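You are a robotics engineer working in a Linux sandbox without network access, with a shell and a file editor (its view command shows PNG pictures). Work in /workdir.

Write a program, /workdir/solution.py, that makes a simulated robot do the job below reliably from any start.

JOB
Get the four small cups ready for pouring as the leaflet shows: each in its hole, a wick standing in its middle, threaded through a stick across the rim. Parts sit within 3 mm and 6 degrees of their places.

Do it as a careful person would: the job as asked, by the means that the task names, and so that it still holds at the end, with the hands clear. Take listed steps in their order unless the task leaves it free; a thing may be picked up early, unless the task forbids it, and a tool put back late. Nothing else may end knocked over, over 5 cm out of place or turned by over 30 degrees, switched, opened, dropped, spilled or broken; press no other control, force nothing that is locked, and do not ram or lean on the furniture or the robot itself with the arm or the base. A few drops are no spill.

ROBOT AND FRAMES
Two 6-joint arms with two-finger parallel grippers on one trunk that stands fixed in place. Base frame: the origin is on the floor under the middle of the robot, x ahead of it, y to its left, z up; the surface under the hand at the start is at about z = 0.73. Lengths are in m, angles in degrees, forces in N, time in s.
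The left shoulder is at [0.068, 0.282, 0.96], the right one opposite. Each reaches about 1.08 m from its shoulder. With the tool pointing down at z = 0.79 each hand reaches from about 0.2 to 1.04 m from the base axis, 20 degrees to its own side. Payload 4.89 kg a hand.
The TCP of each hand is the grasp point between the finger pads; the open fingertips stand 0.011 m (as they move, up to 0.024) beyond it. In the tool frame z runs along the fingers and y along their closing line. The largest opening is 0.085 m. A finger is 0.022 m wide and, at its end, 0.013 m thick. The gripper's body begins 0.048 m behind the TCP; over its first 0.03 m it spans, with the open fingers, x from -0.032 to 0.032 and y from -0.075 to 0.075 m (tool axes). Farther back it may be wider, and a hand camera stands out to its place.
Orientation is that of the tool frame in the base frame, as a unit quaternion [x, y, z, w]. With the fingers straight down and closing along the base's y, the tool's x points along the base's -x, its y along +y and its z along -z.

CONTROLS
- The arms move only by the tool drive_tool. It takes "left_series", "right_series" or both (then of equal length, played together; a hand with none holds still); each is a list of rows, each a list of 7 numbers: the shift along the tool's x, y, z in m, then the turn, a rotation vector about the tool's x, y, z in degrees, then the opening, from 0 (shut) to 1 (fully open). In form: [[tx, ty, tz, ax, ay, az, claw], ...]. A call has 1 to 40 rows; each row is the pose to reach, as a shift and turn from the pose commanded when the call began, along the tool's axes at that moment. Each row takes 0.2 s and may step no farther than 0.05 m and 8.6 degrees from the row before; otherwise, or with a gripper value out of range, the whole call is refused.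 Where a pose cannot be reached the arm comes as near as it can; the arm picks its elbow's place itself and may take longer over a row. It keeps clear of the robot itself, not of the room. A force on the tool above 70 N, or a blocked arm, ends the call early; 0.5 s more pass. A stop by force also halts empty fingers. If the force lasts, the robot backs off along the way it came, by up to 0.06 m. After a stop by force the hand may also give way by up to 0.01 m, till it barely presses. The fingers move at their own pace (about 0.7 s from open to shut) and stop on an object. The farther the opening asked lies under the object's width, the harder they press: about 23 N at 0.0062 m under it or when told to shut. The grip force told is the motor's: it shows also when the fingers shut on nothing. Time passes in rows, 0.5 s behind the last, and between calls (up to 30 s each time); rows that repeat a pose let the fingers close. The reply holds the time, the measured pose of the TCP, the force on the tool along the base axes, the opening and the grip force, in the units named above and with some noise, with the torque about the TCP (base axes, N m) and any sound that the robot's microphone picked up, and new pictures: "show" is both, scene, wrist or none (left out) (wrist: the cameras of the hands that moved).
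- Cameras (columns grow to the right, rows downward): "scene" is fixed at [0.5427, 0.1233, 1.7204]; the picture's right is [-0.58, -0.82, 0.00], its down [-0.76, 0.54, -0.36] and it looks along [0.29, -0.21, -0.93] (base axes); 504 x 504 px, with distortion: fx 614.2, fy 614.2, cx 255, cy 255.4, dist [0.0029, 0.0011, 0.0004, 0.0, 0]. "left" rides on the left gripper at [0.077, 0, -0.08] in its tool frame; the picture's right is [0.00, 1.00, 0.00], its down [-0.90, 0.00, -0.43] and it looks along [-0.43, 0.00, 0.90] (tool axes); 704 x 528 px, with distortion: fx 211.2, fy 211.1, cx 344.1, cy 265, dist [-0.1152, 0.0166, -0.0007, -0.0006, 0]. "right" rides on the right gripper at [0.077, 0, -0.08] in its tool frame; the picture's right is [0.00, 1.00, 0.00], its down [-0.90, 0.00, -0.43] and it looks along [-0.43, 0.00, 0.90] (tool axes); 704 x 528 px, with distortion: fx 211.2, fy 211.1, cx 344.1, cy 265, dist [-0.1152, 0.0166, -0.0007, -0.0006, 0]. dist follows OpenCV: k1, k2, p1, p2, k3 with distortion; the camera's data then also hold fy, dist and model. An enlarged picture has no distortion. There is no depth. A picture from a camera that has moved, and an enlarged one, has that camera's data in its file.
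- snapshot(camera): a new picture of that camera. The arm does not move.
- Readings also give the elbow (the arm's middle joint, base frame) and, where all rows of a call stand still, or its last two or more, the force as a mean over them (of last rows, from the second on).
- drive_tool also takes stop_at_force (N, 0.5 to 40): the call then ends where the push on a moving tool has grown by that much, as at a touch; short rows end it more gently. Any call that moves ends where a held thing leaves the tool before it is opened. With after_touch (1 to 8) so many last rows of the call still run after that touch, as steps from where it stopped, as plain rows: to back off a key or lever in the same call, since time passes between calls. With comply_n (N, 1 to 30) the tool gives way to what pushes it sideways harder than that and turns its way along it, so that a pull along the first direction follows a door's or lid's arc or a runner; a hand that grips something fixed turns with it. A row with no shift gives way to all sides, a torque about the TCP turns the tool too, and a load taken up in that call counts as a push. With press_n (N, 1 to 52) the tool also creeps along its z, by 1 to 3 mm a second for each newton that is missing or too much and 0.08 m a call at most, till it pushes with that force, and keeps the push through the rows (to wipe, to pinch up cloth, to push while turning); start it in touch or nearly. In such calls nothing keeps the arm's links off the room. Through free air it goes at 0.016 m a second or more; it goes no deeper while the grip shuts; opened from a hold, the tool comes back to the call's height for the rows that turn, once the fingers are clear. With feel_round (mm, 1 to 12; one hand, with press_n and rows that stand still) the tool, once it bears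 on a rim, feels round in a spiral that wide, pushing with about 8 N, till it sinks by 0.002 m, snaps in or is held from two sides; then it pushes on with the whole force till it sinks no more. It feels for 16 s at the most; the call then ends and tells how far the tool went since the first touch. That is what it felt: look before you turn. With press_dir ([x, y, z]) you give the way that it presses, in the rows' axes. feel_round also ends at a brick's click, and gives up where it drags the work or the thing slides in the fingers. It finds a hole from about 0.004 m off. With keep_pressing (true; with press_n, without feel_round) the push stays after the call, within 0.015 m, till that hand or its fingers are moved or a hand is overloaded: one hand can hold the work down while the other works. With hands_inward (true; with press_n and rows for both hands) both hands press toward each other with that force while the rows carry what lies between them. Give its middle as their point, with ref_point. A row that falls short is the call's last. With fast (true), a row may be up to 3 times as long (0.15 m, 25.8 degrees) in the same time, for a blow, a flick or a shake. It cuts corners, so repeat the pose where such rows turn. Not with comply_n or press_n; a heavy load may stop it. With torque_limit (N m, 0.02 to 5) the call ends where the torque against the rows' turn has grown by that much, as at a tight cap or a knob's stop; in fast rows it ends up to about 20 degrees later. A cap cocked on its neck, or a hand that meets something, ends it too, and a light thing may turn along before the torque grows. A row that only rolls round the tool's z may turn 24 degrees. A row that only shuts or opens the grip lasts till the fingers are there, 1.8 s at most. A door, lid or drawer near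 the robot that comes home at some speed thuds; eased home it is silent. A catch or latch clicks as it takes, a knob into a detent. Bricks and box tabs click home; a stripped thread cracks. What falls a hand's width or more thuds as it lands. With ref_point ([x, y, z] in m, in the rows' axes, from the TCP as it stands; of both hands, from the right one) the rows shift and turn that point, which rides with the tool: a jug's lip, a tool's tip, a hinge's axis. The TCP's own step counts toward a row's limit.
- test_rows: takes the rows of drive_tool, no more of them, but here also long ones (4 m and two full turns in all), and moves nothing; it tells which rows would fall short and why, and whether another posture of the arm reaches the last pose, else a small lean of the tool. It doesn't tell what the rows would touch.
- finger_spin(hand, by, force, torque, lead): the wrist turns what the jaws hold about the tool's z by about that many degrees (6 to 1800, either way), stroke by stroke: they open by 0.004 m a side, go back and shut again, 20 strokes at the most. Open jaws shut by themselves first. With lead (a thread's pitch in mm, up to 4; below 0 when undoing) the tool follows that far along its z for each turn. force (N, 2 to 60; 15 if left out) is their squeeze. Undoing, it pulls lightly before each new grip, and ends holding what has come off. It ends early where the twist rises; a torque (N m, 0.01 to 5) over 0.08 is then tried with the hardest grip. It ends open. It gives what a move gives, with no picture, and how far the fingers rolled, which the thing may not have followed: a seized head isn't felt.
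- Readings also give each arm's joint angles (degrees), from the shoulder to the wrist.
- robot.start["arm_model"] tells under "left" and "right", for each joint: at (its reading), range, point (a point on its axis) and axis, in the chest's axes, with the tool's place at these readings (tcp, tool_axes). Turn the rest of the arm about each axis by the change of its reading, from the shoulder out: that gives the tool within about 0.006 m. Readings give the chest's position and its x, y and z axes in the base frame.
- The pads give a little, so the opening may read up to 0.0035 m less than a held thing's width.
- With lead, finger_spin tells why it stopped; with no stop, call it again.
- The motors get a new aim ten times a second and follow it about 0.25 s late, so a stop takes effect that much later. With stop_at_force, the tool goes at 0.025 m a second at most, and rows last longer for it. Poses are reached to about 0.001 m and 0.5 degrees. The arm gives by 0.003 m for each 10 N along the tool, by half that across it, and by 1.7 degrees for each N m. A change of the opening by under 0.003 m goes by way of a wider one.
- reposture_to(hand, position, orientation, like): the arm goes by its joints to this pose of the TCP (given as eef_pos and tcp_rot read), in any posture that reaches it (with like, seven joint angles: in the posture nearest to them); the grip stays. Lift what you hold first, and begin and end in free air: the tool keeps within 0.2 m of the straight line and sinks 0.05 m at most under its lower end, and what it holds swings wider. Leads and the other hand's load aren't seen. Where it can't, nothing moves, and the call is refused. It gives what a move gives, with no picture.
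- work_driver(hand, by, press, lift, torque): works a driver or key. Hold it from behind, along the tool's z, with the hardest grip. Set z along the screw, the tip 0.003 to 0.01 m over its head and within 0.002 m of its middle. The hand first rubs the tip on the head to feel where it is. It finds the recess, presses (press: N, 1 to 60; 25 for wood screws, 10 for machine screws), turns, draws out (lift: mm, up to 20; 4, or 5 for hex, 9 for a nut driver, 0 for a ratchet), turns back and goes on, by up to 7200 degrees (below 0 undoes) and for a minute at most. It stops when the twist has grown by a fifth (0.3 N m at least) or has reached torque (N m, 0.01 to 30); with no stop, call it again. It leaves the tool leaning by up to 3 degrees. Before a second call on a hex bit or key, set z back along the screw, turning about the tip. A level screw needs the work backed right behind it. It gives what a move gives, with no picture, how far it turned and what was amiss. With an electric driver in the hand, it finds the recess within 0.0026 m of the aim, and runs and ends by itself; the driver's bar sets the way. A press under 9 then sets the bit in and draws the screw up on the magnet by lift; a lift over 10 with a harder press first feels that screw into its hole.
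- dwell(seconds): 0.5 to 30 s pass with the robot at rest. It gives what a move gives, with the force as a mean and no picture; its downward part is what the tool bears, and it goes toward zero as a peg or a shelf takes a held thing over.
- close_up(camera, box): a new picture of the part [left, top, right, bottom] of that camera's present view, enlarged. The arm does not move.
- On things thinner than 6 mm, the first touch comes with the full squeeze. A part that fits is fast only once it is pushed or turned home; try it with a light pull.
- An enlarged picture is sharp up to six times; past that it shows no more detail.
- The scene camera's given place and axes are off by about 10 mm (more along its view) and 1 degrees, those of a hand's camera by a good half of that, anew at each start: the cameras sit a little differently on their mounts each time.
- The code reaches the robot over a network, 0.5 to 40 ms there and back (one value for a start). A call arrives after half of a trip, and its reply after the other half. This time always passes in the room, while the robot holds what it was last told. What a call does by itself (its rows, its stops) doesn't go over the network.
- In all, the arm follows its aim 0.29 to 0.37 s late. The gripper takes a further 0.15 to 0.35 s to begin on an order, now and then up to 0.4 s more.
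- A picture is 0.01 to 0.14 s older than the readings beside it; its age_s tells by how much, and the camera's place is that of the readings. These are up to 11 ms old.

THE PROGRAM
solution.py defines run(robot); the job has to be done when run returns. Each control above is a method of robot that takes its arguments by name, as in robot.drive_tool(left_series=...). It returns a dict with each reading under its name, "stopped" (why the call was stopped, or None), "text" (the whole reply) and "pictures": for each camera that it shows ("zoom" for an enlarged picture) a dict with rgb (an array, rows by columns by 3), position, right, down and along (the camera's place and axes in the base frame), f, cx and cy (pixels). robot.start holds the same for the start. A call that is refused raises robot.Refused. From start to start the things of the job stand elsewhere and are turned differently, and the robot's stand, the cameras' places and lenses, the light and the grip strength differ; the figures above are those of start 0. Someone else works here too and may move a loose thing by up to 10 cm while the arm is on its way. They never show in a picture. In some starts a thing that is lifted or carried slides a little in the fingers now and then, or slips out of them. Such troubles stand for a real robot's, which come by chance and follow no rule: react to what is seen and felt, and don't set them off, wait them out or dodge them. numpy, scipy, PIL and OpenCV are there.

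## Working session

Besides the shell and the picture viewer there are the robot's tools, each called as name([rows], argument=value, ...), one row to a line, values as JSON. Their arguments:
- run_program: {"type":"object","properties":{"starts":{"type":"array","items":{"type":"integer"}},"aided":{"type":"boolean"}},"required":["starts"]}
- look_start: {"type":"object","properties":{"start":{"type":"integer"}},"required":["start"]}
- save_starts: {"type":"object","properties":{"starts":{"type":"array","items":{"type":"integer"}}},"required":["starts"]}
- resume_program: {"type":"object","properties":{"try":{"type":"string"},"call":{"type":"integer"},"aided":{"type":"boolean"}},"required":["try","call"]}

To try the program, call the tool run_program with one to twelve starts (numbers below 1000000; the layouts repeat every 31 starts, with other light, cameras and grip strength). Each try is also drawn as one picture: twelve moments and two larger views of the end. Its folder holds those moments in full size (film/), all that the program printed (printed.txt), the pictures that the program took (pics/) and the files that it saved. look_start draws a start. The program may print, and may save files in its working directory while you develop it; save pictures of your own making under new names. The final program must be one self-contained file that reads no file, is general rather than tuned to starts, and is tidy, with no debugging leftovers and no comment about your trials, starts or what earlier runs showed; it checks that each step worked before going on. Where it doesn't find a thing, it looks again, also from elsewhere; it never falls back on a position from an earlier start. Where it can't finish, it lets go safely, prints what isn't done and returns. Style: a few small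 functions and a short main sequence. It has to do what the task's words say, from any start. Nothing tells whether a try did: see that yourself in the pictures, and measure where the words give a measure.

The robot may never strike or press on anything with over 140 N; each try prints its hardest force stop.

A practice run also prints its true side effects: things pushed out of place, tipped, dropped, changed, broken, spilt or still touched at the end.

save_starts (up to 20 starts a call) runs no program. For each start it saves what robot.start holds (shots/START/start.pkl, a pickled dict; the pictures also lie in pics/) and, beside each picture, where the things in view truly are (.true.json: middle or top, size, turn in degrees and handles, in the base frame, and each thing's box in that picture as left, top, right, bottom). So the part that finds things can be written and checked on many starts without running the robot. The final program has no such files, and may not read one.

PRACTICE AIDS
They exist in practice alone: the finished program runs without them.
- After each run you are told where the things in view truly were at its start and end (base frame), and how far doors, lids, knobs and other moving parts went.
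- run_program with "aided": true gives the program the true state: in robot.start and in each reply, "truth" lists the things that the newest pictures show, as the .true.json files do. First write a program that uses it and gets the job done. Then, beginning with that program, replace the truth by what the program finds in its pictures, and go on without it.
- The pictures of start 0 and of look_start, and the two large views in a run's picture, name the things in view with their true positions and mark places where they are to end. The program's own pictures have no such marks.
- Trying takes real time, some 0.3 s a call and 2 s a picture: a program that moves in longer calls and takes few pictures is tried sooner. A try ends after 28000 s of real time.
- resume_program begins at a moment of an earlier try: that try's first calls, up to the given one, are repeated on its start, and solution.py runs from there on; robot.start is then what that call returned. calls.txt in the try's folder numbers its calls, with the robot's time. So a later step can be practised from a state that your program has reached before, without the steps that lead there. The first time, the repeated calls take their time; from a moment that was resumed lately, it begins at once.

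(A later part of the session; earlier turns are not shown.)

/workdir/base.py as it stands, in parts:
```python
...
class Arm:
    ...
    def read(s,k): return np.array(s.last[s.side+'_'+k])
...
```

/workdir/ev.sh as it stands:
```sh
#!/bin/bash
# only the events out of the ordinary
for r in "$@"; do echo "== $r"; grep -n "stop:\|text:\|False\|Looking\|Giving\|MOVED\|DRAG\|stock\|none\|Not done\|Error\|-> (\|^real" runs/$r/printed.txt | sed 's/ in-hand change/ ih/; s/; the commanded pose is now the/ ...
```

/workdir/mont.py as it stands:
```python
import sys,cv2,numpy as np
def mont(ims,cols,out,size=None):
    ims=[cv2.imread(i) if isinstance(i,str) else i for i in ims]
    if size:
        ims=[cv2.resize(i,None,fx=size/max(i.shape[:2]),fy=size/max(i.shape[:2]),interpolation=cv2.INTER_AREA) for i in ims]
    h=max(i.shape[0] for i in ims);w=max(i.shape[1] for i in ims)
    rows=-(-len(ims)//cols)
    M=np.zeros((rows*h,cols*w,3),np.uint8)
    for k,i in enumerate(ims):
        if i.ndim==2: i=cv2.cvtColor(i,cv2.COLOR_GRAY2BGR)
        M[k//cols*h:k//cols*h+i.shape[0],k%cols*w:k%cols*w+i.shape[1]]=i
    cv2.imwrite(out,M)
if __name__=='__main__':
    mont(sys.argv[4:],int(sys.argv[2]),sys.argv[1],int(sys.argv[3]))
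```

```bash
cd /workdir && ./ev.sh 021_start51 021_start61 021_start57 021_start49 021_start32 2>&1 | grep -v "row 10\|Not done" | sed 's/(np.float64(\([-0-9]*\)[^)]*), array([^)]*))/\1/'
```

```text
== 021_start51
22:  stock 22s views 9 call 63 missing [0, 0, 0]
40:    see  holder [40] False 0.40 (786.9 -105.1 767.4 y-0.0 t0.0) err [-0.1 -0.1  0.4] true y-90.0 t0
42:    see  holder [41, 42] False 0.35 (786.9 -105.1 767.4 y-0.0 t0.0) err [-0.1 -0.1  0.4] true y-90.0 t0
43:Looking again: the holder is not where it was.
65:  stock 50s views 47 call 168 missing [0, 0, 0]
136:  => wick 0 False [-0.6 -0.8] new
142:    see  orange cup [103] False 0.39 (786.8 20.2 746.6 y30.1 t1.8) err [ 0.4  1.3 -0.4] true y2.0 t0
194:  stock 2s views 126 call 418 missing [0, 0, 0]
197:    see  stick [140] False 0.20 (969.7 -368.8 737.7 y-25.5 t7.8) err [-63.3  28.2   5.7] true y159.0 t0
198:Looking again: the stick is not where it was.
224:  stock 9s views 149 call 469 missing [0, 0, 0]
240:  => stick 1 False [ 3.2 -0.1] new
254:  => stick 1 False [3.2 1.2] new
257:Looking again: the fingers met something beside the stick.
271:  => stick 1 False [4.  1.4] new
284:  stock 11s views 187 call 577 missing [0, 0, 0]
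298:  => stick 1 False [3.4 1.5] new
329:  DRAG right (828.2 -356.2 742.0 y2.7 t5.3) -> (898.1 -352.9 740.9 y2.7 t0.0) 92 call 659
332:  DRAG right (866.5 -354.4 741.4 y2.6 t3.0) -> (891.5 -353.3 740.9 y2.6 t0.0) 92 call 670
335:  DRAG right (861.1 -354.7 741.9 y2.5 t5.5) -> (906.1 -352.7 740.9 y2.5 t0.0) 92 call 678
338:  DRAG right (882.9 -353.7 740.9 y2.8 t0.0) -> (901.4 -370.5 740.9 y2.8 t0.0) -87 call 688
340:    see  stick [234, 235] False 0.44 (901.4 -370.5 740.9 y2.8 t0.0) err [ 8.4 -5.5  0.9] true y-178.0 t0
341:Giving up: the stick is not where it was.
343:real 1893 cpu 210 clock 1373 calls 702 pictures 236
== 021_start61
22:  stock 22s views 9 call 63 missing [0, 0, 0]
67:      stop: row 7 (left hand): the held thing left the tool  [786.6 -79.1 806.2] [-0.5, 0.4, -1.2]
107:  => wick 1 False [-1.   0.8] new
134:    see  stick [84] False 0.36 (706.2 -249.7 736.6 y69.0 t9.6) err [20.2 51.3  4.6] true y-111.0 t0
135:Looking again: the stick is not where it was.
160:  stock 14s views 93 call 340 missing [0, 0, 0]
195:    see held stick [126] False 0.36 (974.4 -242.4 863.5 y41.3 t8.3) err [  5.4   0.6 127.5] true y-125.0 t8 ih [-0.2 -0.  -0.3] [ 0.1 -0.1  0.1] w11.1
196:Looking again: the stick is not in the fingers as it was.
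197:      stop: row 1 (right hand): the held thing left the tool [ 468.6  341.7 1021.8] [0.1, 0.4, 0.3]
198:Looking again: the left hand was stopped: row 1 (right hand): the held thing left the tool measured one.
225:  stock 3s views 135 call 461 missing [0, 0, 0]
243:  DRAG right (791.8 -156.8 740.5 y-15.2 t0.0) -> (767.6 -150.2 740.5 y14.8 t0.0) 74 call 505
245:    see  stick [160, 161] False 0.41 (767.6 -150.2 740.5 y14.8 t0.0) err [-16.4   2.8   0.5] true y174.0 t0
246:Looking again: the stick is not where it was.
274:  stock 2s views 170 call 558 missing [0, 0, 0]
276:  DRAG right (783.8 -152.8 740.5 y-5.9 t0.0) -> (739.0 -148.2 740.5 y-5.9 t0.0) 84 call 563
279:  DRAG right (767.5 -150.9 740.5 y-6.5 t0.0) -> (747.9 -166.5 740.5 y-6.5 t0.0) 83 call 574
281:    see  stick [188, 189] False 0.46 (747.9 -166.5 740.5 y-6.5 t0.0) err [-8.1 -5.5  0.5] true y174.0 t0
282:Giving up: the stick is not where it was.
284:real 1555 cpu 168 clock 1103 calls 589 pictures 190
== 021_start57
22:  stock 30s views 9 call 63 missing [0, 0, 0]
30:      stop: row 8 (left hand): the held thing left the tool  [736.3 168.5 808.1] [-0.3, -0.2, 0.1]
54:      stop: row 7 (right hand): the held thing left the tool [738.2   3.8 806.7] [1.1, -0.4, -0.5]
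66:Looking again: the yellow cup is not in the fingers as it was.
91:  stock 40s views 61 call 224 missing [0, 0, 0]
99:      stop: row 7 (left hand): the held thing left the tool  [736.7 -79.2 808.1] [0.0, 0.9, 1.1]
144:  stock 31s views 102 call 340 missing [0, 0, 0]
212:  DRAG right (994.8 -243.5 731.4 y-44.4 t0.0) -> (977.3 -261.3 731.4 y-44.4 t0.0) 45 call 479
272:real 1450 cpu 171 clock 1046 calls 562 pictures 182
== 021_start49
22:  stock 22s views 9 call 63 missing [0, 0, 0]
148:  DRAG right (710.1 -324.4 742.4 y-1.2 t9.8) -> (710.6 -299.4 740.4 y-1.2 t0.0) 88 call 317
165:    see  stick [107, 108] False 0.21 (710.6 -299.4 740.4 y-1.2 t0.0) err [ 0.6 24.6  0.4] true y-2.0 t0
166:Looking again: the stick is not where it was.
194:  stock 2s views 117 call 401 missing [0, 0, 0]
238:real 1127 cpu 80 clock 798 calls 449 pictures 146
== 021_start32
22:  stock 22s views 9 call 63 missing [0, 0, 0]
163:  DRAG right (769.0 -388.1 731.4 y-1.6 t0.0) -> (768.3 -413.1 731.4 y-1.6 t0.0) 88 call 354
208:real 1012 cpu 67 clock 758 calls 413 pictures 124
```

```bash
cd /workdir && ls -la runs/*/log.pkl; ls shots | wc -l; ls shots/17/pics; python3 dv.py 021_start38 3 500 57 58 59 89 90 91; grep "see  holder" runs/021_start38/printed.txt | cut -c1-60
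```

```text
-rw-r--r-- 1 agent agent 25572425 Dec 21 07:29 runs/005_start22/log.pkl
-rw-r--r-- 1 agent agent  8894184 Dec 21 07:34 runs/006_start22/log.pkl
-rw-r--r-- 1 agent agent 13338368 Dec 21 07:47 runs/007_start0/log.pkl
-rw-r--r-- 1 agent agent 13338368 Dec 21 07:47 runs/007_start10/log.pkl
-rw-r--r-- 1 agent agent 13338368 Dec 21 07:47 runs/007_start17/log.pkl
-rw-r--r-- 1 agent agent 13338368 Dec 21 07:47 runs/007_start6/log.pkl
-rw-r--r-- 1 agent agent  8829894 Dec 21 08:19 runs/008_start17/log.pkl
-rw-r--r-- 1 agent agent  9023181 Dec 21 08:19 runs/008_start6/log.pkl
-rw-r--r-- 1 agent agent  6479220 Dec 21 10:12 runs/012_start22/log.pkl
-rw-r--r-- 1 agent agent  2706081 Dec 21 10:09 runs/012_start6/log.pkl
-rw-r--r-- 1 agent agent 11192779 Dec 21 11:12 runs/014_start22/log.pkl
-rw-r--r-- 1 agent agent 11222264 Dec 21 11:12 runs/014_start53/log.pkl
-rw-r--r-- 1 agent agent 17619174 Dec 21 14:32 runs/019_start17/log.pkl
-rw-r--r-- 1 agent agent  2247597 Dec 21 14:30 runs/019_start48/log.pkl
-rw-r--r-- 1 agent agent 39180490 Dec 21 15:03 runs/021_start38/log.pkl
40
000_left.json
000_left.png
000_left.true.json
000_right.json
000_right.png
000_right.true.json
000_scene.json
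000_scene.png
000_scene.true.json
    see  holder [56] True 0.53 (736.5 -4.8 766.9 y-0.1 t0.0)
    see  holder [57, 58] False 0.40 (736.5 -4.8 766.9 y-0.1 
    see  holder [59, 60] False 0.35 (736.5 -4.8 766.9 y-0.1 
    see  holder [61, 62] False 0.34 (736.5 -4.8 766.9 y-0.1 
    see  holder [63, 64] True 0.41 (736.3 -5.0 766.9 y-0.2 t
    see  holder [89] False 0.27 (736.3 -5.0 766.9 y-0.2 t0.0
    see  holder [90, 91] False 0.40 (736.3 -5.0 766.9 y-0.2 
```

View /workdir/v/a.png

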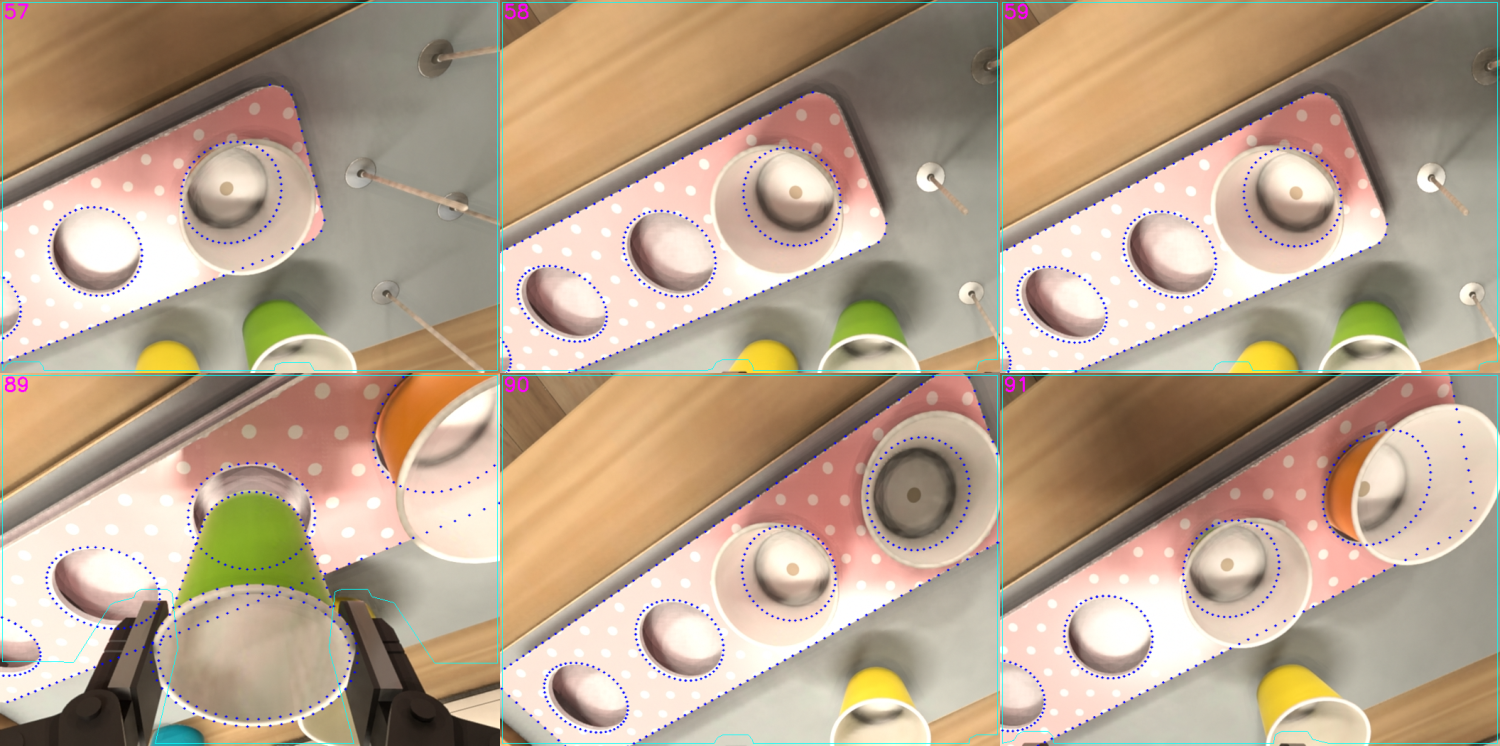

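```bash
cd /workdir && for f in runs/01[0-9]*/printed.txt runs/02*/printed.txt; do python3 - $f <<'E'
import sys,re,numpy as np
L=open(sys.argv[1]).read().splitlines()
num=r'(-?\d+\.?\d*)'
P=re.compile(r'\(%s %s %s y%s t%s\)'%((num,)*5))
for i,l in enumerate(L):
    if 'DRAG' in l:
        a,g=[np.array(x,float) for x in P.findall(l)[:2]]
        s=[m for m in L[i+1:i+40] if 'see  stick' in m and ',' in m.split(']')[0]]
        if not s: continue
        m=s[0];p=np.array(P.findall(m)[0],float);e=re.search(r'err \[(.*?)\] true (.*)',m)
        t=p[:3]-np.array(e.group(1).split(),float)
        print(sys.argv[1][5:16],'from',a[:3],'t',a[4],'yaw',a[3],'plan',(g-a)[[0,1,3]].round(),'true',(t-a[:3])[:2].round(),'z',t[2].round(),e.group(2),'True' in m)
E
done; sed -n '34,60p;196,215p' runs/021_start39/printed.txt | cut -c1-200
```

```text
011_start0/ from [ 802.8 -331.8  736.1] t 32.8 yaw -0.1 plan [ -0. -25.   0.] true [  0. -17.] z 732.0 y1.0 t0 True
011_start0/ from [ 802.6 -348.5  731.2] t 0.0 yaw 0.7 plan [  0. -25.   0.] true [ -1. -18.] z 732.0 y0.0 t0 True
013_start2/ from [ 718.  -201.1  740.8] t 0.0 yaw -24.9 plan [-23.  11.   0.] true [-9.  5.] z 740.0 y-25.0 t0 True
013_start2/ from [ 709.  -196.1  740.8] t 0.0 yaw -25.5 plan [-23.  11.   0.] true [-12.   6.] z 740.0 y-25.0 t0 True
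017_start14 from [889.6 -60.7 740.3] t 0.0 yaw 29.9 plan [ 12. -22.   0.] true [  7. -15.] z 740.0 y28.0 t0 True
017_start14 from [897.3 -75.5 740.3] t 0.0 yaw 28.3 plan [ 12. -22.   0.] true [  9. -14.] z 740.0 y28.0 t0 True
018_start0/ from [ 802.8 -331.9  735.9] t 33.1 yaw 0.1 plan [  0. -25.   0.] true [ -1. -18.] z 732.0 y0.0 t0 True
018_start4/ from [ 945.2 -321.1  736.9] t 26.9 yaw 89.7 plan [25. -0. 30.] true [5. 0.] z 732.0 y90.0 t0 False
021_start32 from [ 769.  -388.1  731.4] t 0.0 yaw -1.6 plan [ -1. -25.   0.] true [  1. -21.] z 732.0 y180.0 t0 True
021_start49 from [ 710.1 -324.4  742.4] t 9.8 yaw -1.2 plan [ 0. 25.  0.] true [ -1. -46.] z 740.0 y-45.0 t0 True
021_start51 from [ 828.2 -356.2  742. ] t 5.3 yaw 2.7 plan [70.  3.  0.] true [33.  1.] z 740.0 y-177.0 t0 True
021_start51 from [ 866.5 -354.4  741.4] t 3.0 yaw 2.6 plan [25.  1.  0.] true [-6. -1.] z 740.0 y-177.0 t0 True
021_start51 from [ 861.1 -354.7  741.9] t 5.5 yaw 2.5 plan [45.  2.  0.] true [22.  1.] z 740.0 y-177.0 t0 True
021_start51 from [ 882.9 -353.7  740.9] t 0.0 yaw 2.8 plan [ 18. -17.   0.] true [ 10. -11.] z 740.0 y-178.0 t0 False
021_start57 from [ 994.8 -243.5  731.4] t 0.0 yaw -44.4 plan [-18. -18.   0.] true [-15. -16.] z 732.0 y135.0 t0 True
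021_start61 from [ 791.8 -156.8  740.5] t 0.0 yaw -15.2 plan [-24.   7.  30.] true [-8.  4.] z 740.0 y174.0 t0 False
021_start61 from [ 783.8 -152.8  740.5] t 0.0 yaw -5.9 plan [-45.   5.   0.] true [-17.   3.] z 740.0 y174.0 t0 True
021_start61 from [ 767.5 -150.9  740.5] t 0.0 yaw -6.5 plan [-20. -16.   0.] true [-12. -10.] z 740.0 y174.0 t0 False
    see  green cup [36, 37] True 0.77 (845.1 119.4 739.4 y-0.0 t0.4) err [-0.1 -0.4  0.4] true y40.0 t0
  plan 0s c1.0 left green cup -> 1 grip [ 0.  0. 62.] open 73 yaw/lean -30 0 -> -30 0 call 95
    see  green cup [38] True 0.75 (844.9 119.5 739.3 y-0.0 t0.0) err [-0.1 -0.5  0.3] true y40.0 t0
      stop: stopped in row 10 (left hand): the held thing left the tool; the commanded pose is now the [843.  119.2 919.1] [0.0, -0.1, -0.2]
Looking again: the left hand was stopped: stopped in row 10 (left hand): the held thing left the tool; the commanded pose is now the measured one.
    see  holder [39, 40] True 0.58 (736.0 -5.0 767.3 y-0.4 t0.0) err [-1.  -0.   0.3] true y-90.0 t0
    see  orange cup [39, 40] True 0.67 (736.8 119.2 747.3 y45.0 t0.0) err [-0.2  0.2  0.3] true y19.0 t0
  => orange cup 0 True [ 0.  -0.2] old
    found green cup (842.3 116.4 739.8 y-0.0 t0.2) err [-0.7 -0.5  0.8] true y52.0 t0
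    found blue cup (887.0 -148.6 739.7 y0.0 t0.2) err [-1.  -0.5  0.7] true y72.0 t0
    found yellow cup (844.3 35.9 739.5 y-0.0 t0.2) err [-0.8 -0.1  0.5] true y120.0 t0
    found stick (666.3 -280.1 735.9 y79.8 t16.8) err [ 0.3 -0.1 -0.1] true y79.0 t17
    found stick (889.5 -331.1 737.4 y-9.3 t18.5) err [ 0.5 -0.1 -0.6] true y-9.0 t24
    found stick (857.3 -260.5 751.7 y-89.0 t2.7) err [ 0.3 -0.5 -0.3] true y-90.0 t0
    found wick (719.8 244.5 739.5 y-0.0 t0.4) err [-0.5 -0.4  0.5] true y0.0 t0
    found wick (805.5 244.0 739.3 y-0.0 t0.4) err [-0.4 -0.7  0.3] true y0.0 t0
    found wick (847.9 195.9 739.6 y-0.0 t0.5) err [-0.9 -0.8  0.6] true y0.0 t0
    found wick (762.4 196.2 739.2 y0.0 t0.3) err [-0.7 -0.6  0.2] true y0.0 t0
    see  wick [53, 54] True 0.24/0.85 (720.3 244.8 737.3 y0.0 t0.2) err [ 0.2 -0.  -1.7] true y0.0 t0
    see  wick [55, 56] True 0.81 (805.8 245.0 739.3 y-0.0 t0.1) err [-0.1  0.1  0.3] true y0.0 t0
    see  wick [57, 58] True 0.77 (849.0 197.0 738.9 y-0.0 t0.1) err [ 0.1 -0.  -0.1] true y0.0 t0
    see  wick [59, 60] True 0.84 (763.0 196.9 738.4 y0.0 t0.1) err [ 0.1 -0.1 -0.6] true y0.0 t0
  stock 129s views 41 call 154 missing [0, 0, 1]
    found stick (898.0 -263.4 737.6 y72.7 t15.8) err [ 0.  -0.4 -0.4] true y-107.0 t18
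  stock 9s views 61 call 179 missing [0, 0, 0]
    see  green cup [73, 74] True 0.80 (843.6 117.4 738.7 y-0.0 t0.1) err [ 0.6  0.4 -0.3] true y52.0 t0
  plan 0s c1.4 left green cup -> 1 grip [ 0.  0. 62.] open 73 yaw/lean -30 10 -> -30 10 call 184
    see  wick [149, 150] True 0.79 (736.7 120.4 752.3 y-30.5 t0.0) err [-0.3 -0.6  0.3] true y-4.0 t0
  => orange cup 0 True [0.  0.5] old
  => wick 0 True [-0.1  1.2] old
  => stick 0 True [0.6 1.8] new
    see  stick [151, 152] True 0.92 (666.2 -279.8 736.4 y79.5 t15.5) err [0.2 0.2 0.4] true y79.0 t17
  plan 1s c2.5 left stick -> 1 grip [-7.5  0.  24. ] open 23 yaw/lean -100 19 -> 0 8 call 463
      text: left hand out of reach, approached as far as the arm can: row 7 (row 7: the arm would meet the other arm; short by 0.005 m and 8.0 degrees)
      text: left hand out of reach, approached as far as the arm can: row 1 (row 1: the arm would meet the other arm; short by 0.004 m and 1.0 degrees)
    see  stick [153] True 0.90 (666.0 -279.6 737.0 y79.5 t15.5) err [-0.   0.4  1. ] true y79.0 t17
      text: left hand out of reach, approached as far as the arm can: row 1 (row 1: the arm would meet the other arm; short by 0.033 m and 8.0 degrees)
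      text: left hand out of reach, approached as far as the arm can: row 1 (row 1: the arm would meet the other arm; short by 0.034 m and 8.0 degrees)
      text: left hand out of reach, approached as far as the arm can: row 1 (row 1: the arm would meet the other arm; short by 0.034 m and 8.0 degrees)
      text: left hand out of reach, approached as far as the arm can: row 1 (row 1: the arm would meet the other arm; short by 0.035 m and 8.0 degrees)
      text: left hand out of reach, approached as far as the arm can: row 1 (row 1: the arm would meet the other arm; short by 0.032 m and 8.0 degrees)
      text: left hand out of reach, approached as far as the arm can: row 1 (row 1: the arm would meet the other arm; short by 0.033 m and 8.0 degrees)
      text: left hand out of reach, approached as far as the arm can: row 1 (row 1: the arm would meet the other arm; short by 0.004 m and 1.0 degrees)
      text: left hand out of reach, approached as far as the arm can: row 4 (row 4: the arm would meet the other arm; short by 0.004 m and 0.0 degrees)
      text: left hand out of reach, approached as far as the arm can: row 1 (row 1: the arm would meet the other arm; short by 0.038 m and 7.0 degrees)
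Looking again: a move of the left hand was refused: row 1 steps farther than a row can; nothing moved.
    see  holder [154, 155] True 0.77 (736.3 -5.3 767.2 y-0.3 t0.0) err [-0.7 -0.3  0.2] true y-90.0 t0
```

```bash
cd /workdir && ls && wc -l src/*.py && cat src/10_base.py src/20_view.py
```

```text
base.py
build.sh
dev.py
dev_collect.py
dims.py
dv.py
e1.py
e2.py
e3.py
e4.py
e5.py
e6.py
e7.py
e8.py
e9.py
ed.py
ev.sh
exp1.py
explore.py
lg.py
lg.sh
mont.py
o1.txt
o2.txt
pics
runs
shots
solution.py
src
src_v1
src_v2
src_v3
src_v4
start0
stop1.py
t1.py
t10.py
t11.py
t12.py
t13.py
t14.py
t15.py
t16.py
t17.py
t18.py
t19.py
t2.py
t20.py
t21.py
t22.py
t23.py
t3.py
t4.py
t5.py
t6.py
t7.py
t8.py
t9.py
t_b.py
t_cal.py
t_cal2.py
tab.py
tp.py
tq.py
v
x_cup.py
x_drop.py
  298 src/10_base.py
  214 src/20_view.py
  290 src/30_things.py
  144 src/40_find.py
  341 src/50_bench.py
  161 src/60_plan.py
  212 src/70_do.py
 1660 total
"""Get four paper cups ready for pouring: cups into the holder, a wick into each, a stick over each wick.

Lengths are in metres, angles in degrees, and a pose is a 4 x 4 matrix in the base frame.
"""
import copy
import functools
import itertools
from collections import namedtuple

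import cv2
import numpy as np
from scipy.spatial.transform import Rotation

UP = np.array([0.0, 0.0, 1.0])


class Setback(Exception):
    """A step did not work out."""


# ---------------------------------------------------------------- geometry

def shift(x=0.0, y=0.0, z=0.0):
    pose = np.eye(4)
    pose[:3, 3] = x, y, z
    return pose


def turn(x=0.0, y=0.0, z=0.0):
    """The pose that turns by a rotation vector."""
    pose = np.eye(4)
    pose[:3, :3] = cv2.Rodrigues(np.radians([x, y, z]))[0]
    return pose


def yaws(*bounds):
    """The turns about z through a range of angles."""
    return [turn(z=angle) for angle in np.arange(*bounds)]


def rotation_vector(pose):
    return Rotation.from_matrix(pose[:3, :3]).as_rotvec(degrees=True)


def inverse(pose):
    return np.linalg.inv(pose)


def apply(pose, points):
    return points @ pose[:3, :3].T + pose[:3, 3]


def placed(pose, position):
    """The same orientation at another position."""
    return shift(*(position - pose[:3, 3])) @ pose


def nudged(pose, change):
    """A pose shifted by change[:3] and turned about its origin by change[3:] radians, in base axes."""
    return placed(turn(*np.degrees(change[3:])) @ pose, pose[:3, 3] + change[:3])


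def difference(pose, other):
    """The change that nudges another pose into a pose."""
    return np.r_[(pose - other)[:3, 3], np.radians(rotation_vector(pose @ inverse(other)))]


def unit(vectors):
    return vectors / (np.linalg.norm(vectors, axis=-1, keepdims=True) + 1e-12)


def angle_between(a, b):
    return np.degrees(np.arccos(np.clip(unit(a) @ unit(b), -1, 1)))


def heading(vector):
    return np.degrees(np.arctan2(vector[1], vector[0]))


def pointing(axis):
    """A turn that takes z onto an axis and keeps y level."""
    return turn(z=heading(axis)) @ turn(y=angle_between(axis, UP))


def wrapped(angle, period=360):
    return (angle + period / 2) % period - period / 2


def apart(a, b):
    """The level distance between two poses."""
    return np.linalg.norm(a[:2, 3] - b[:2, 3])


def ring(radius, z=0.0, count=48):
    """Points on a level circle about the z axis, and the outward direction at each."""
    angles = (np.arange(count) + 0.5) * 2 * np.pi / count
    outward = np.c_[np.cos(angles), np.sin(angles), np.zeros(count)]
    return radius * outward + z * UP, outward


def block(half_x, half_y, low, high):
    """The corners of a box about the z axis."""
    return np.array(list(itertools.product((-half_x, half_x), (-half_y, half_y), (low, high))))


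# ---------------------------------------------------------------- the arms

FULL_OPENING = 0.085
POINTING_DOWN = turn(y=180)
CAMERA_MOUNT = shift(0.077, 0, -0.08) @ turn(z=90) @ turn(x=-25.5)
SHOULDERS = {"left": np.array([0.06, 0.42, 0.96]), "right": np.array([0.06, -0.42, 0.96])}
TOOL_LENGTH, WRIST_OFFSET, WRIST_LINK, ARM_RADIUS = 0.242, 0.134, 0.1, 0.075
LONGEST_STRETCH, DEEPEST_DIP = 0.806, 0.05


def tool_frame(yaw=0.0, pitch=0.0):
    """Fingers down with the camera behind them, facing along yaw and swung forward by pitch."""
    return turn(z=yaw) @ POINTING_DOWN @ turn(y=-pitch)


def yaw_and_lean(pose):
    """Split a tool's orientation into its yaw and the lean that follows, as a rotation vector."""
    axis = -pose[:3, 2]
    lean = unit(np.cross(UP, axis)) * angle_between(UP, axis)
    return heading(-(turn(*-lean) @ pose)[:3, 0]), lean


def straight_way(start, goal, step):
    """Tool poses along a straight line; the yaw never passes round behind the wrist."""
    (yaw0, lean0), (yaw1, lean1) = yaw_and_lean(start), yaw_and_lean(goal)
    travel, swing = goal[:3, 3] - start[:3, 3], np.hypot(yaw1 - yaw0, np.linalg.norm(lean1 - lean0))
    count = int(max(np.linalg.norm(travel) / step, swing / 7.5)) + 1
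    return [placed(turn(*(lean0 + t * (lean1 - lean0))) @ tool_frame(yaw0 + t * (yaw1 - yaw0)),
                   start[:3, 3] + t * travel) for t in np.arange(1, count + 1) / count]


def way_out(tool):
    """The most upward direction in which open fingers slide off what lies between them."""
    return unit(UP - tool[2, 1] * tool[:3, 1])


def fingertip(width):
    """How far the fingertips stand beyond the TCP at an opening."""
    return np.sqrt(0.0575 ** 2 - (width / 2 - 0.0057) ** 2) - 0.033


def finger_parts(width):
    """The fingers and their links as wedges of eight corners each, in the tool frame."""
    gap, tip = width / 2, fingertip(width)
    slices = [(tip, 0.011, gap, gap + 0.008), (tip - 0.004, 0.011, gap, gap + 0.008),
              (tip - 0.007, 0.011, gap, gap + 0.014), (tip - 0.036, 0.011, gap, gap + 0.016),
              (tip - 0.041, 0.02, gap, gap + 0.033), (-0.05, 0.02, gap, 0.075)]
    return [np.array([[x, side * y, z] for z, half, inner, outer in pair
                      for x in (-half, half) for y in (inner, outer)])
            for side in (-1, 1) for pair in zip(slices, slices[1:])]


def skin(corners, spacing):
    """Points all over the faces of a wedge or box of eight corners."""
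    points = corners.reshape(2, 2, 2, 3)
    for axis in range(3):
        count = int(np.linalg.norm(np.diff(points, axis=axis), axis=-1).max() / spacing) + 2
        points = np.linspace(points.take(0, axis), points.take(1, axis), count, axis=axis)
    on_face = np.ones(points.shape[:3], bool)
    on_face[1:-1, 1:-1, 1:-1] = False
    return points[on_face]


GRIPPER_BODY = np.r_[skin(block(0.036, 0.078, -0.08, -0.047), 0.02), skin(block(0.045, 0.045, -0.17, -0.08), 0.045),
                     skin(block(0.04, 0.03, -0.12, -0.062) + [0.068, 0, 0], 0.02),
                     skin(block(0.06, 0.06, -0.3, -0.17), 0.065)]


@functools.cache
def gripper_points(width):
    fingers = [skin(part, 0.0058 if part[:, 2].min() > -0.03 else 0.02) for part in finger_parts(width)]
    return np.unique(np.concatenate([*fingers, GRIPPER_BODY]).round(5), axis=0)


class Hand:
    """One arm with its gripper and its camera."""

    def __init__(self, robot, side):
        self.robot, self.side, self.sign = robot, side, np.sign(SHOULDERS[side][1])
        self.reply = robot.start
        self.commanded = self.pose
        self.lens = robot.start["pictures"][side]
        self.asked_width = min(self.width, FULL_OPENING)
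        self.mount_error, self.calibrated = np.eye(4), False
        self.place_errors, self.wall = [], -np.inf
        self.load, self.load_in_tool, self.grip = None, None, None

    @property
    def width(self):
        return self.reply[self.side + "_width"]

    @property
    def pose(self):
        rotation = Rotation.from_quat(self.reply[self.side + "_tcp_rot"]).as_rotvec(degrees=True)
        return shift(*self.reply[self.side + "_eef_pos"]) @ turn(*rotation)

    @property
    def outline(self):
        """Points on the gripper and on what it holds, in the tool frame."""
        points = gripper_points(round(self.asked_width, 3))
        return points if self.load is None else np.r_[points, apply(self.load_in_tool, self.load.hull)]

    def facing(self, position):
        """The yaw in which the arm points at a position."""
        return heading(position - SHOULDERS[self.side])

    def reaches(self, pose):
        wrist = pose[:3, 3] - TOOL_LENGTH * pose[:3, 2] - SHOULDERS[self.side]
        aside = np.arcsin(min(1.0, WRIST_OFFSET / np.hypot(*wrist[:2]))) * self.sign
        swing = np.arctan2(wrist[1], wrist[0]) + aside
        ahead, across = np.array([np.cos(swing), np.sin(swing), 0]), np.array([-np.sin(swing), np.cos(swing), 0])
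        link = unit(np.cross(pose[:3, 2], across))
        forearm_end = wrist - WRIST_LINK * link
        outermost = SHOULDERS[self.side][1] + min(forearm_end @ ahead * ahead[1], wrist[1]) - ARM_RADIUS
        return (0.3 < np.hypot(forearm_end @ ahead, forearm_end[2]) < LONGEST_STRETCH
                and forearm_end[2] > -DEEPEST_DIP and outermost > self.wall
                and angle_between(link, -pose[:3, 0]) < 150 and abs(yaw_and_lean(pose)[0]) < 165)

    def drive(self, poses, width=None, **options):
        """Play tool poses as rows, and tell whether they were stopped early.

        Rows count from the commanded pose. The joints' friction leaves each reading a little off it, so its
        estimate follows the readings only in part, unless the arm has set it anew.
        """
        widths = np.broadcast_to(self.asked_width if width is None else width, len(poses))
        steps, self.asked_width = inverse(self.commanded) @ poses, widths[-1]
        rows = [np.r_[step[:3, 3], rotation_vector(step), np.clip(width / FULL_OPENING, 0, 1)].tolist()
                for step, width in zip(steps, widths)]
        try:
            self.reply = self.robot.drive_tool(**{self.side + "_series": rows}, **options)
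        except self.robot.Refused as refusal:
            raise Setback(f"a move of the {self.side} hand was refused: {refusal}") from None
        miss = difference(self.pose, poses[-1])
        anew = self.reply["stopped"] or "press_n" in options or np.linalg.norm(miss[:3]) > 0.004
        self.commanded = self.pose if anew else nudged(poses[-1], miss / 4)
        return bool(self.reply["stopped"])

    def follow(self, goals, step, width=None, **options):
        """Go through the goals in turn and come to rest at the last; tell whether a stop came first."""
        legs = zip((self.commanded, *goals), goals)
        way = [pose for start, goal in legs for pose in straight_way(start, goal, step)]
        parts = [way[first:first + 38] for first in range(0, len(way), 38)]
        return any(self.drive(rows + rows[-1:] * 2, width, **options) for rows in parts)

    def move(self, *goals, width=None):
        if self.follow(goals, 0.045, width):
            raise Setback(f"the {self.side} hand was stopped: {self.reply['stopped']}")

    def feel_towards(self, goal, step=0.004):
        """Go slowly to a goal, and tell whether a touch ended the way."""
        return self.follow([goal], step, stop_at_force=2.0)

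    def settle(self, goal, point, tolerance):
        """Come down to a goal afresh until a point that rides on the tool is well over its place."""
        for _ in range(6):
            if apart(self.pose @ point, goal @ point) < tolerance:
                break
            self.move(shift(z=0.002) @ goal, goal)

    def set_width(self, width):
        self.drive([self.commanded] * 3, width)

    def close_to(self, width, steps):
        """Close the fingers, the last of the way in small steps so as not to dent a soft thing."""
        if steps > 1:
            self.drive([self.commanded] * steps, np.linspace(width + 0.007, width, steps))
        self.set_width(width)

    def pinches(self):
        """Whether something keeps the fingers from closing; a soft thing may take a second reading to feel."""
        for _ in range(2):
            if (self.width > self.asked_width + 0.0012
                    or self.asked_width > 0 and self.reply[self.side + "_gripper_force"] > 0.35):
                return True
            self.set_width(self.asked_width)
        return False

    def photograph(self, points):
        """An enlarged picture from the hand's camera that takes in the points."""
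        seen = apply(inverse(self.pose @ CAMERA_MOUNT @ self.mount_error), points)
        seen[:, 2] = np.maximum(seen[:, 2], 0.02)
        lens, size = self.lens, np.array(self.lens["rgb"].shape[1::-1])
        matrix = np.array([[lens["f"], 0, lens["cx"]], [0, lens.get("fy", lens["f"]), lens["cy"]], [0, 0, 1]])
        pixels = cv2.projectPoints(seen, np.zeros(3), np.zeros(3), matrix, lens.get("dist"))[0][:, 0]
        middle = np.clip((pixels.min(0) + pixels.max(0)) / 2, size / 8, size * 7 / 8)
        half = np.maximum(np.ptp(pixels, axis=0) / 2, size / 12)
        box = np.r_[np.maximum(middle - half, 0), np.minimum(middle + half, size)]
        picture = self.robot.close_up(camera=self.side, box=[int(v) for v in box])["pictures"]["zoom"]
        axes = Rotation.from_matrix(np.c_[picture["right"], picture["down"], picture["along"]])
        camera = shift(*picture["position"]) @ turn(*axes.as_rotvec(degrees=True))
        self.place_errors.append((camera @ inverse(CAMERA_MOUNT) - self.pose)[:3, 3])
        camera = shift(*-np.median(self.place_errors, axis=0)) @ camera
        return View(picture, self, camera @ inverse(CAMERA_MOUNT))


# ---------------------------------------------------------------- pictures

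class View:
    """An undistorted picture from a hand's camera, with the tool's pose at that moment."""

    def __init__(self, picture, hand, tool):
        self.hand, self.tool = hand, tool
        self.focal, self.centre = picture["f"], np.array([picture["cx"], picture["cy"]])
        rgb = picture["rgb"].astype(np.float32)
        self.image = cv2.GaussianBlur(rgb / np.float32(np.percentile(rgb, 70) + 1), (0, 0), 0.7)
        self.hidden_below = np.full(rgb.shape[:2], np.inf, np.float32)
        self.hidden_below[3:-3, 3:-3] = 0
        for part in finger_parts(hand.width):
            self.hide(apply(tool, part), 0.001 if hand.calibrated else 0.008)

    @property
    def camera(self):
        return self.tool @ CAMERA_MOUNT @ self.hand.mount_error

    @property
    def eye(self):
        return self.camera[:3, 3]

    @property
    def clear(self):
        return np.uint8(self.hidden_below == 0)

    def pixels(self, points):
        seen = apply(inverse(self.camera), points)
        return seen[..., :2] / np.maximum(seen[..., 2:], 0.01) * self.focal + self.centre

    def points_at(self, pixels, z):
        """The points on a level plane that are seen at some pixels."""
        sights = np.insert((pixels - self.centre) / self.focal, 2, 1, axis=-1) @ self.camera[:3, :3].T
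        return self.eye + sights * (z - self.eye[2]) / np.minimum(sights[..., 2:], -0.1)

    def pixel_size(self, points):
        return apply(inverse(self.camera), points)[..., 2] / self.focal

    def outline(self, points):
        return cv2.convexHull(np.clip(self.pixels(points), -5000, 5000).round().astype(np.int32))

    def hide(self, corners, margin, window=None):
        """Leave out of account what a convex body covers below its top, but for a window in it."""
        grown = (corners[:, None] + block(margin, margin, -margin, margin)).reshape(-1, 3)
        cover = cv2.fillConvexPoly(np.zeros_like(self.hidden_below), self.outline(grown), corners[:, 2].max())
        if window is not None:
            cv2.fillConvexPoly(cover, self.outline(window), 0)
        self.hidden_below = np.maximum(self.hidden_below, cover)

    def sees(self, points):
        column, row = np.clip(self.pixels(points).round(), 0, np.array(self.image.shape[1::-1]) - 1).astype(int).T
        return points[..., 2] > self.hidden_below[row, column].T

    def colours(self, pixels):
        """The colours at a two-dimensional array of pixels."""
        found = cv2.remap(self.image, pixels.astype(np.float32), None, cv2.INTER_LINEAR,
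                          borderMode=cv2.BORDER_REPLICATE)
        return found.reshape(*pixels.shape[:2], -1)

    def onto_level(self, points, z):
        """Where the lines of sight through points meet a level plane."""
        sight = points - self.eye
        return self.eye + sight * (z - self.eye[2]) / sight[..., 2:]

    def with_image(self, image):
        other = copy.copy(self)
        other.image = image
        return other


def saturated(contrast):
    return contrast ** 2 / (contrast ** 2 + 0.06 ** 2)


def find_edges(view, thing, pose, reach):
    """Look across each edge of a thing for the picture's edge, about as far as reach.

    A thing's tint asks for edges whose inside holds more of that colour mix; without one, any edge will do.
    Gives the points, their normals, the offsets found, the edges' strengths and the pixel size.
    """
    points, normals = thing.edges(apply(inverse(pose), view.eye))
    points, normals = apply(pose, points), normals @ pose[:3, :3].T
    seen = view.sees(points)
    points, normals = points[seen], normals[seen]
    if not len(points):
        return points, normals, np.zeros(0), np.zeros(0), np.zeros(0)
    pixel = view.pixel_size(points)
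    steps, reach = np.linspace(-3, 3, 37), np.maximum(reach, pixel)
    middle = view.pixels(points)[:, None]
    across = (view.pixels(points + 1e-4 * normals)[:, None] - middle) / 1e-4
    line = middle + across * (reach[:, None] * steps)[..., None]
    span = across * np.maximum(1.1 * pixel, reach / 8)[:, None, None]
    inner, outer = view.colours(line - span), view.colours(line + span)
    if thing.tint is None:
        contrast = np.linalg.norm(inner - outer, axis=2) / np.sqrt(3)
    else:
        contrast = np.maximum((inner - outer) @ np.array(thing.tint), 0)
    contrast = contrast / (0.3 + 0.7 * inner.mean(axis=(1, 2)))[:, None]
    before, here, after = contrast[:, :-2], contrast[:, 1:-1], contrast[:, 2:]
    strength = saturated(here) * (here >= before) * (here >= after)
    best = np.arange(len(points)), np.argmax(strength * np.exp(-steps[1:-1] ** 2 / 2), axis=1)
    between = (before - after)[best] / np.minimum(2 * (before + after - 2 * here)[best], -1e-6)
    offsets = (steps[1:-1][best[1]] + np.clip(between, -0.5, 0.5) / 6) * reach
    return points, normals, offsets, strength[best], pixel


def robust_step(rows, offsets, strengths, pixel, reach, prior, slack):
    """The change that explains the offsets best, heeding no stray ones; slack ties it to a prior."""
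    change = np.zeros(rows.shape[1])
    scale, hold = np.maximum(reach / 2, pixel / 2), 1 / np.square(slack)
    for _ in range(4):
        weights = strengths / (1 + ((offsets - rows @ change) / scale) ** 2) / (2 * np.maximum(reach / 2, pixel)) ** 2
        change = np.linalg.solve(rows.T * weights @ rows + np.diag(hold), rows.T * weights @ offsets + hold * prior)
    return change


def motion_rows(points, normals, pivot):
    """How a small shift and a small turn about a pivot move edges along their normals."""
    return np.c_[normals, np.cross(points - pivot, normals)]


FREE = (0.02, 0.02, 0.02, 0.3, 0.3, 0.3)
LEVEL = (0.02, 0.02, 1e-6, 1e-6, 1e-6, 0.3)
UPRIGHT = (0.01, 0.01, 1e-4, 0.002, 0.002, 0.01)


def fit(thing, pose, views, reach, finest=0.0003, slack=FREE):
    """Draw a pose onto the edges in the views, looking ever less far for them."""
    total = np.zeros(6)
    for distance in np.geomspace(reach, finest, 4 + int(2 * np.log2(reach / finest))):
        found = [find_edges(view, thing, pose, distance) for view in views]
        points, normals, offsets, strengths, pixel = map(np.concatenate, zip(*found))
        change = robust_step(motion_rows(points, normals, pose[:3, 3]), offsets, strengths, pixel,
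                             distance, -total, slack)
        pose, total = nudged(pose, change), total + change
    return pose


def support(thing, pose, views):
    """The share of a thing's edges in view that the pictures bear out, and the number of those edges."""
    found = [find_edges(view, thing, pose, 0.0005) for view in views]
    _, _, offsets, strengths, pixel = map(np.concatenate, zip(*found))
    borne_out = strengths * np.exp(-(offsets / np.maximum(0.0006, pixel)) ** 2)
    return borne_out.sum() / max(len(offsets), 40), len(offsets)


class Area:
    """A level grid of cells about a centre; rows run along x and columns along y."""

    def __init__(self, centre, half, step):
        self.centre, self.half, self.step = np.array(centre), half, step
        self.corner = self.centre - [*half, 0]
        self.shape = [int(2 * length / step) + 1 for length in half]

    def raised(self, rise, step=0.002):
        return Area(self.centre + rise * UP, self.half, step)

    def resample(self, view, image, rise=0.0):
        """An image of a view as seen from straight above, with zeros where the view shows nothing."""
        lens = np.array([[view.focal, 0, view.centre[0]], [0, view.focal, view.centre[1]], [0, 0, 1]])
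        cells = np.c_[[0, self.step, 0, 0], [self.step, 0, 0, 0], [*self.corner + rise * UP, 1]]
        return cv2.warpPerspective(image, lens @ inverse(view.camera)[:3] @ cells, self.shape[::-1],
                                   flags=cv2.INTER_LINEAR | cv2.WARP_INVERSE_MAP)

    def peaks(self, scores, count, spacing):
        """The cells and positions of the highest scores, no two nearer than spacing."""
        scores, found, gap = scores.copy(), [], int(spacing / self.step)
        for _ in range(count):
            row, column = np.unravel_index(np.argmax(scores), scores.shape)
            found.append(((row, column), self.corner + self.step * np.array([row, column, 0])))
            scores[max(row - gap, 0):row + gap + 1, max(column - gap, 0):column + gap + 1] = -np.inf
        return found


def match_outline(view, thing, area, attitudes, count):
    """The likeliest poses of a thing, from sliding its outline over the view as seen from above."""
    plan = cv2.GaussianBlur(area.resample(view, view.image @ np.float32(thing.tint)), (0, 0), 1.2)
    slopes = np.stack(np.gradient(plan)) * cv2.erode(area.resample(view, view.clear), np.ones((9, 9)))
    slopes /= np.linalg.norm(slopes, axis=0) + 0.012
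    maps = []
    for attitude in attitudes:
        pose = shift(*area.centre) @ attitude
        points, normals = thing.edges(apply(inverse(pose), view.eye))
        on_plan = view.onto_level(apply(pose, points), area.centre[2])
        inward = unit(view.onto_level(apply(pose, points - 1e-4 * normals), area.centre[2]) - on_plan)
        cells = np.round((on_plan - area.centre)[:, :2] / area.step).astype(int)
        size = np.abs(cells).max(axis=0)
        kernels = np.zeros((2, *(2 * size + 1)), np.float32)
        for axis in (0, 1):
            np.add.at(kernels[axis], tuple((cells + size).T), inward[:, axis] / len(cells))
        maps.append(sum(cv2.filter2D(slopes[axis], -1, kernels[axis], borderType=cv2.BORDER_CONSTANT)
                        for axis in (0, 1)))
    best = np.argmax(maps, axis=0)
    return [shift(*position) @ attitudes[best[cell]]
            for cell, position in area.peaks(np.max(maps, axis=0), count, 0.02)]


def calibrate(hand, holder, views, doubt=0.008):
    """Find how the hand's camera really sits on its mount, from views of the holder's holes."""
    pose, total = holder.pose, np.zeros(12)
    slack = (0.02, 0.02, 0.02, 1e-6, 1e-6, 0.1, 0.01, 0.01, 0.01, 0.02, 0.02, 0.02)
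    for reach in np.geomspace(doubt, 0.0003, 14):
        found = []
        for view in views:
            points, normals, *rest = find_edges(view, holder, pose, reach)
            of_camera = motion_rows(points, normals, view.eye) @ np.kron(np.eye(2), view.camera[:3, :3])
            found.append((np.c_[motion_rows(points, normals, pose[:3, 3]), -of_camera], *rest))
        change = robust_step(*map(np.concatenate, zip(*found)), reach, -total, slack)
        pose, total = nudged(pose, change[:6]), total + change
        hand.mount_error = hand.mount_error @ nudged(np.eye(4), change[6:])
    return pose
```

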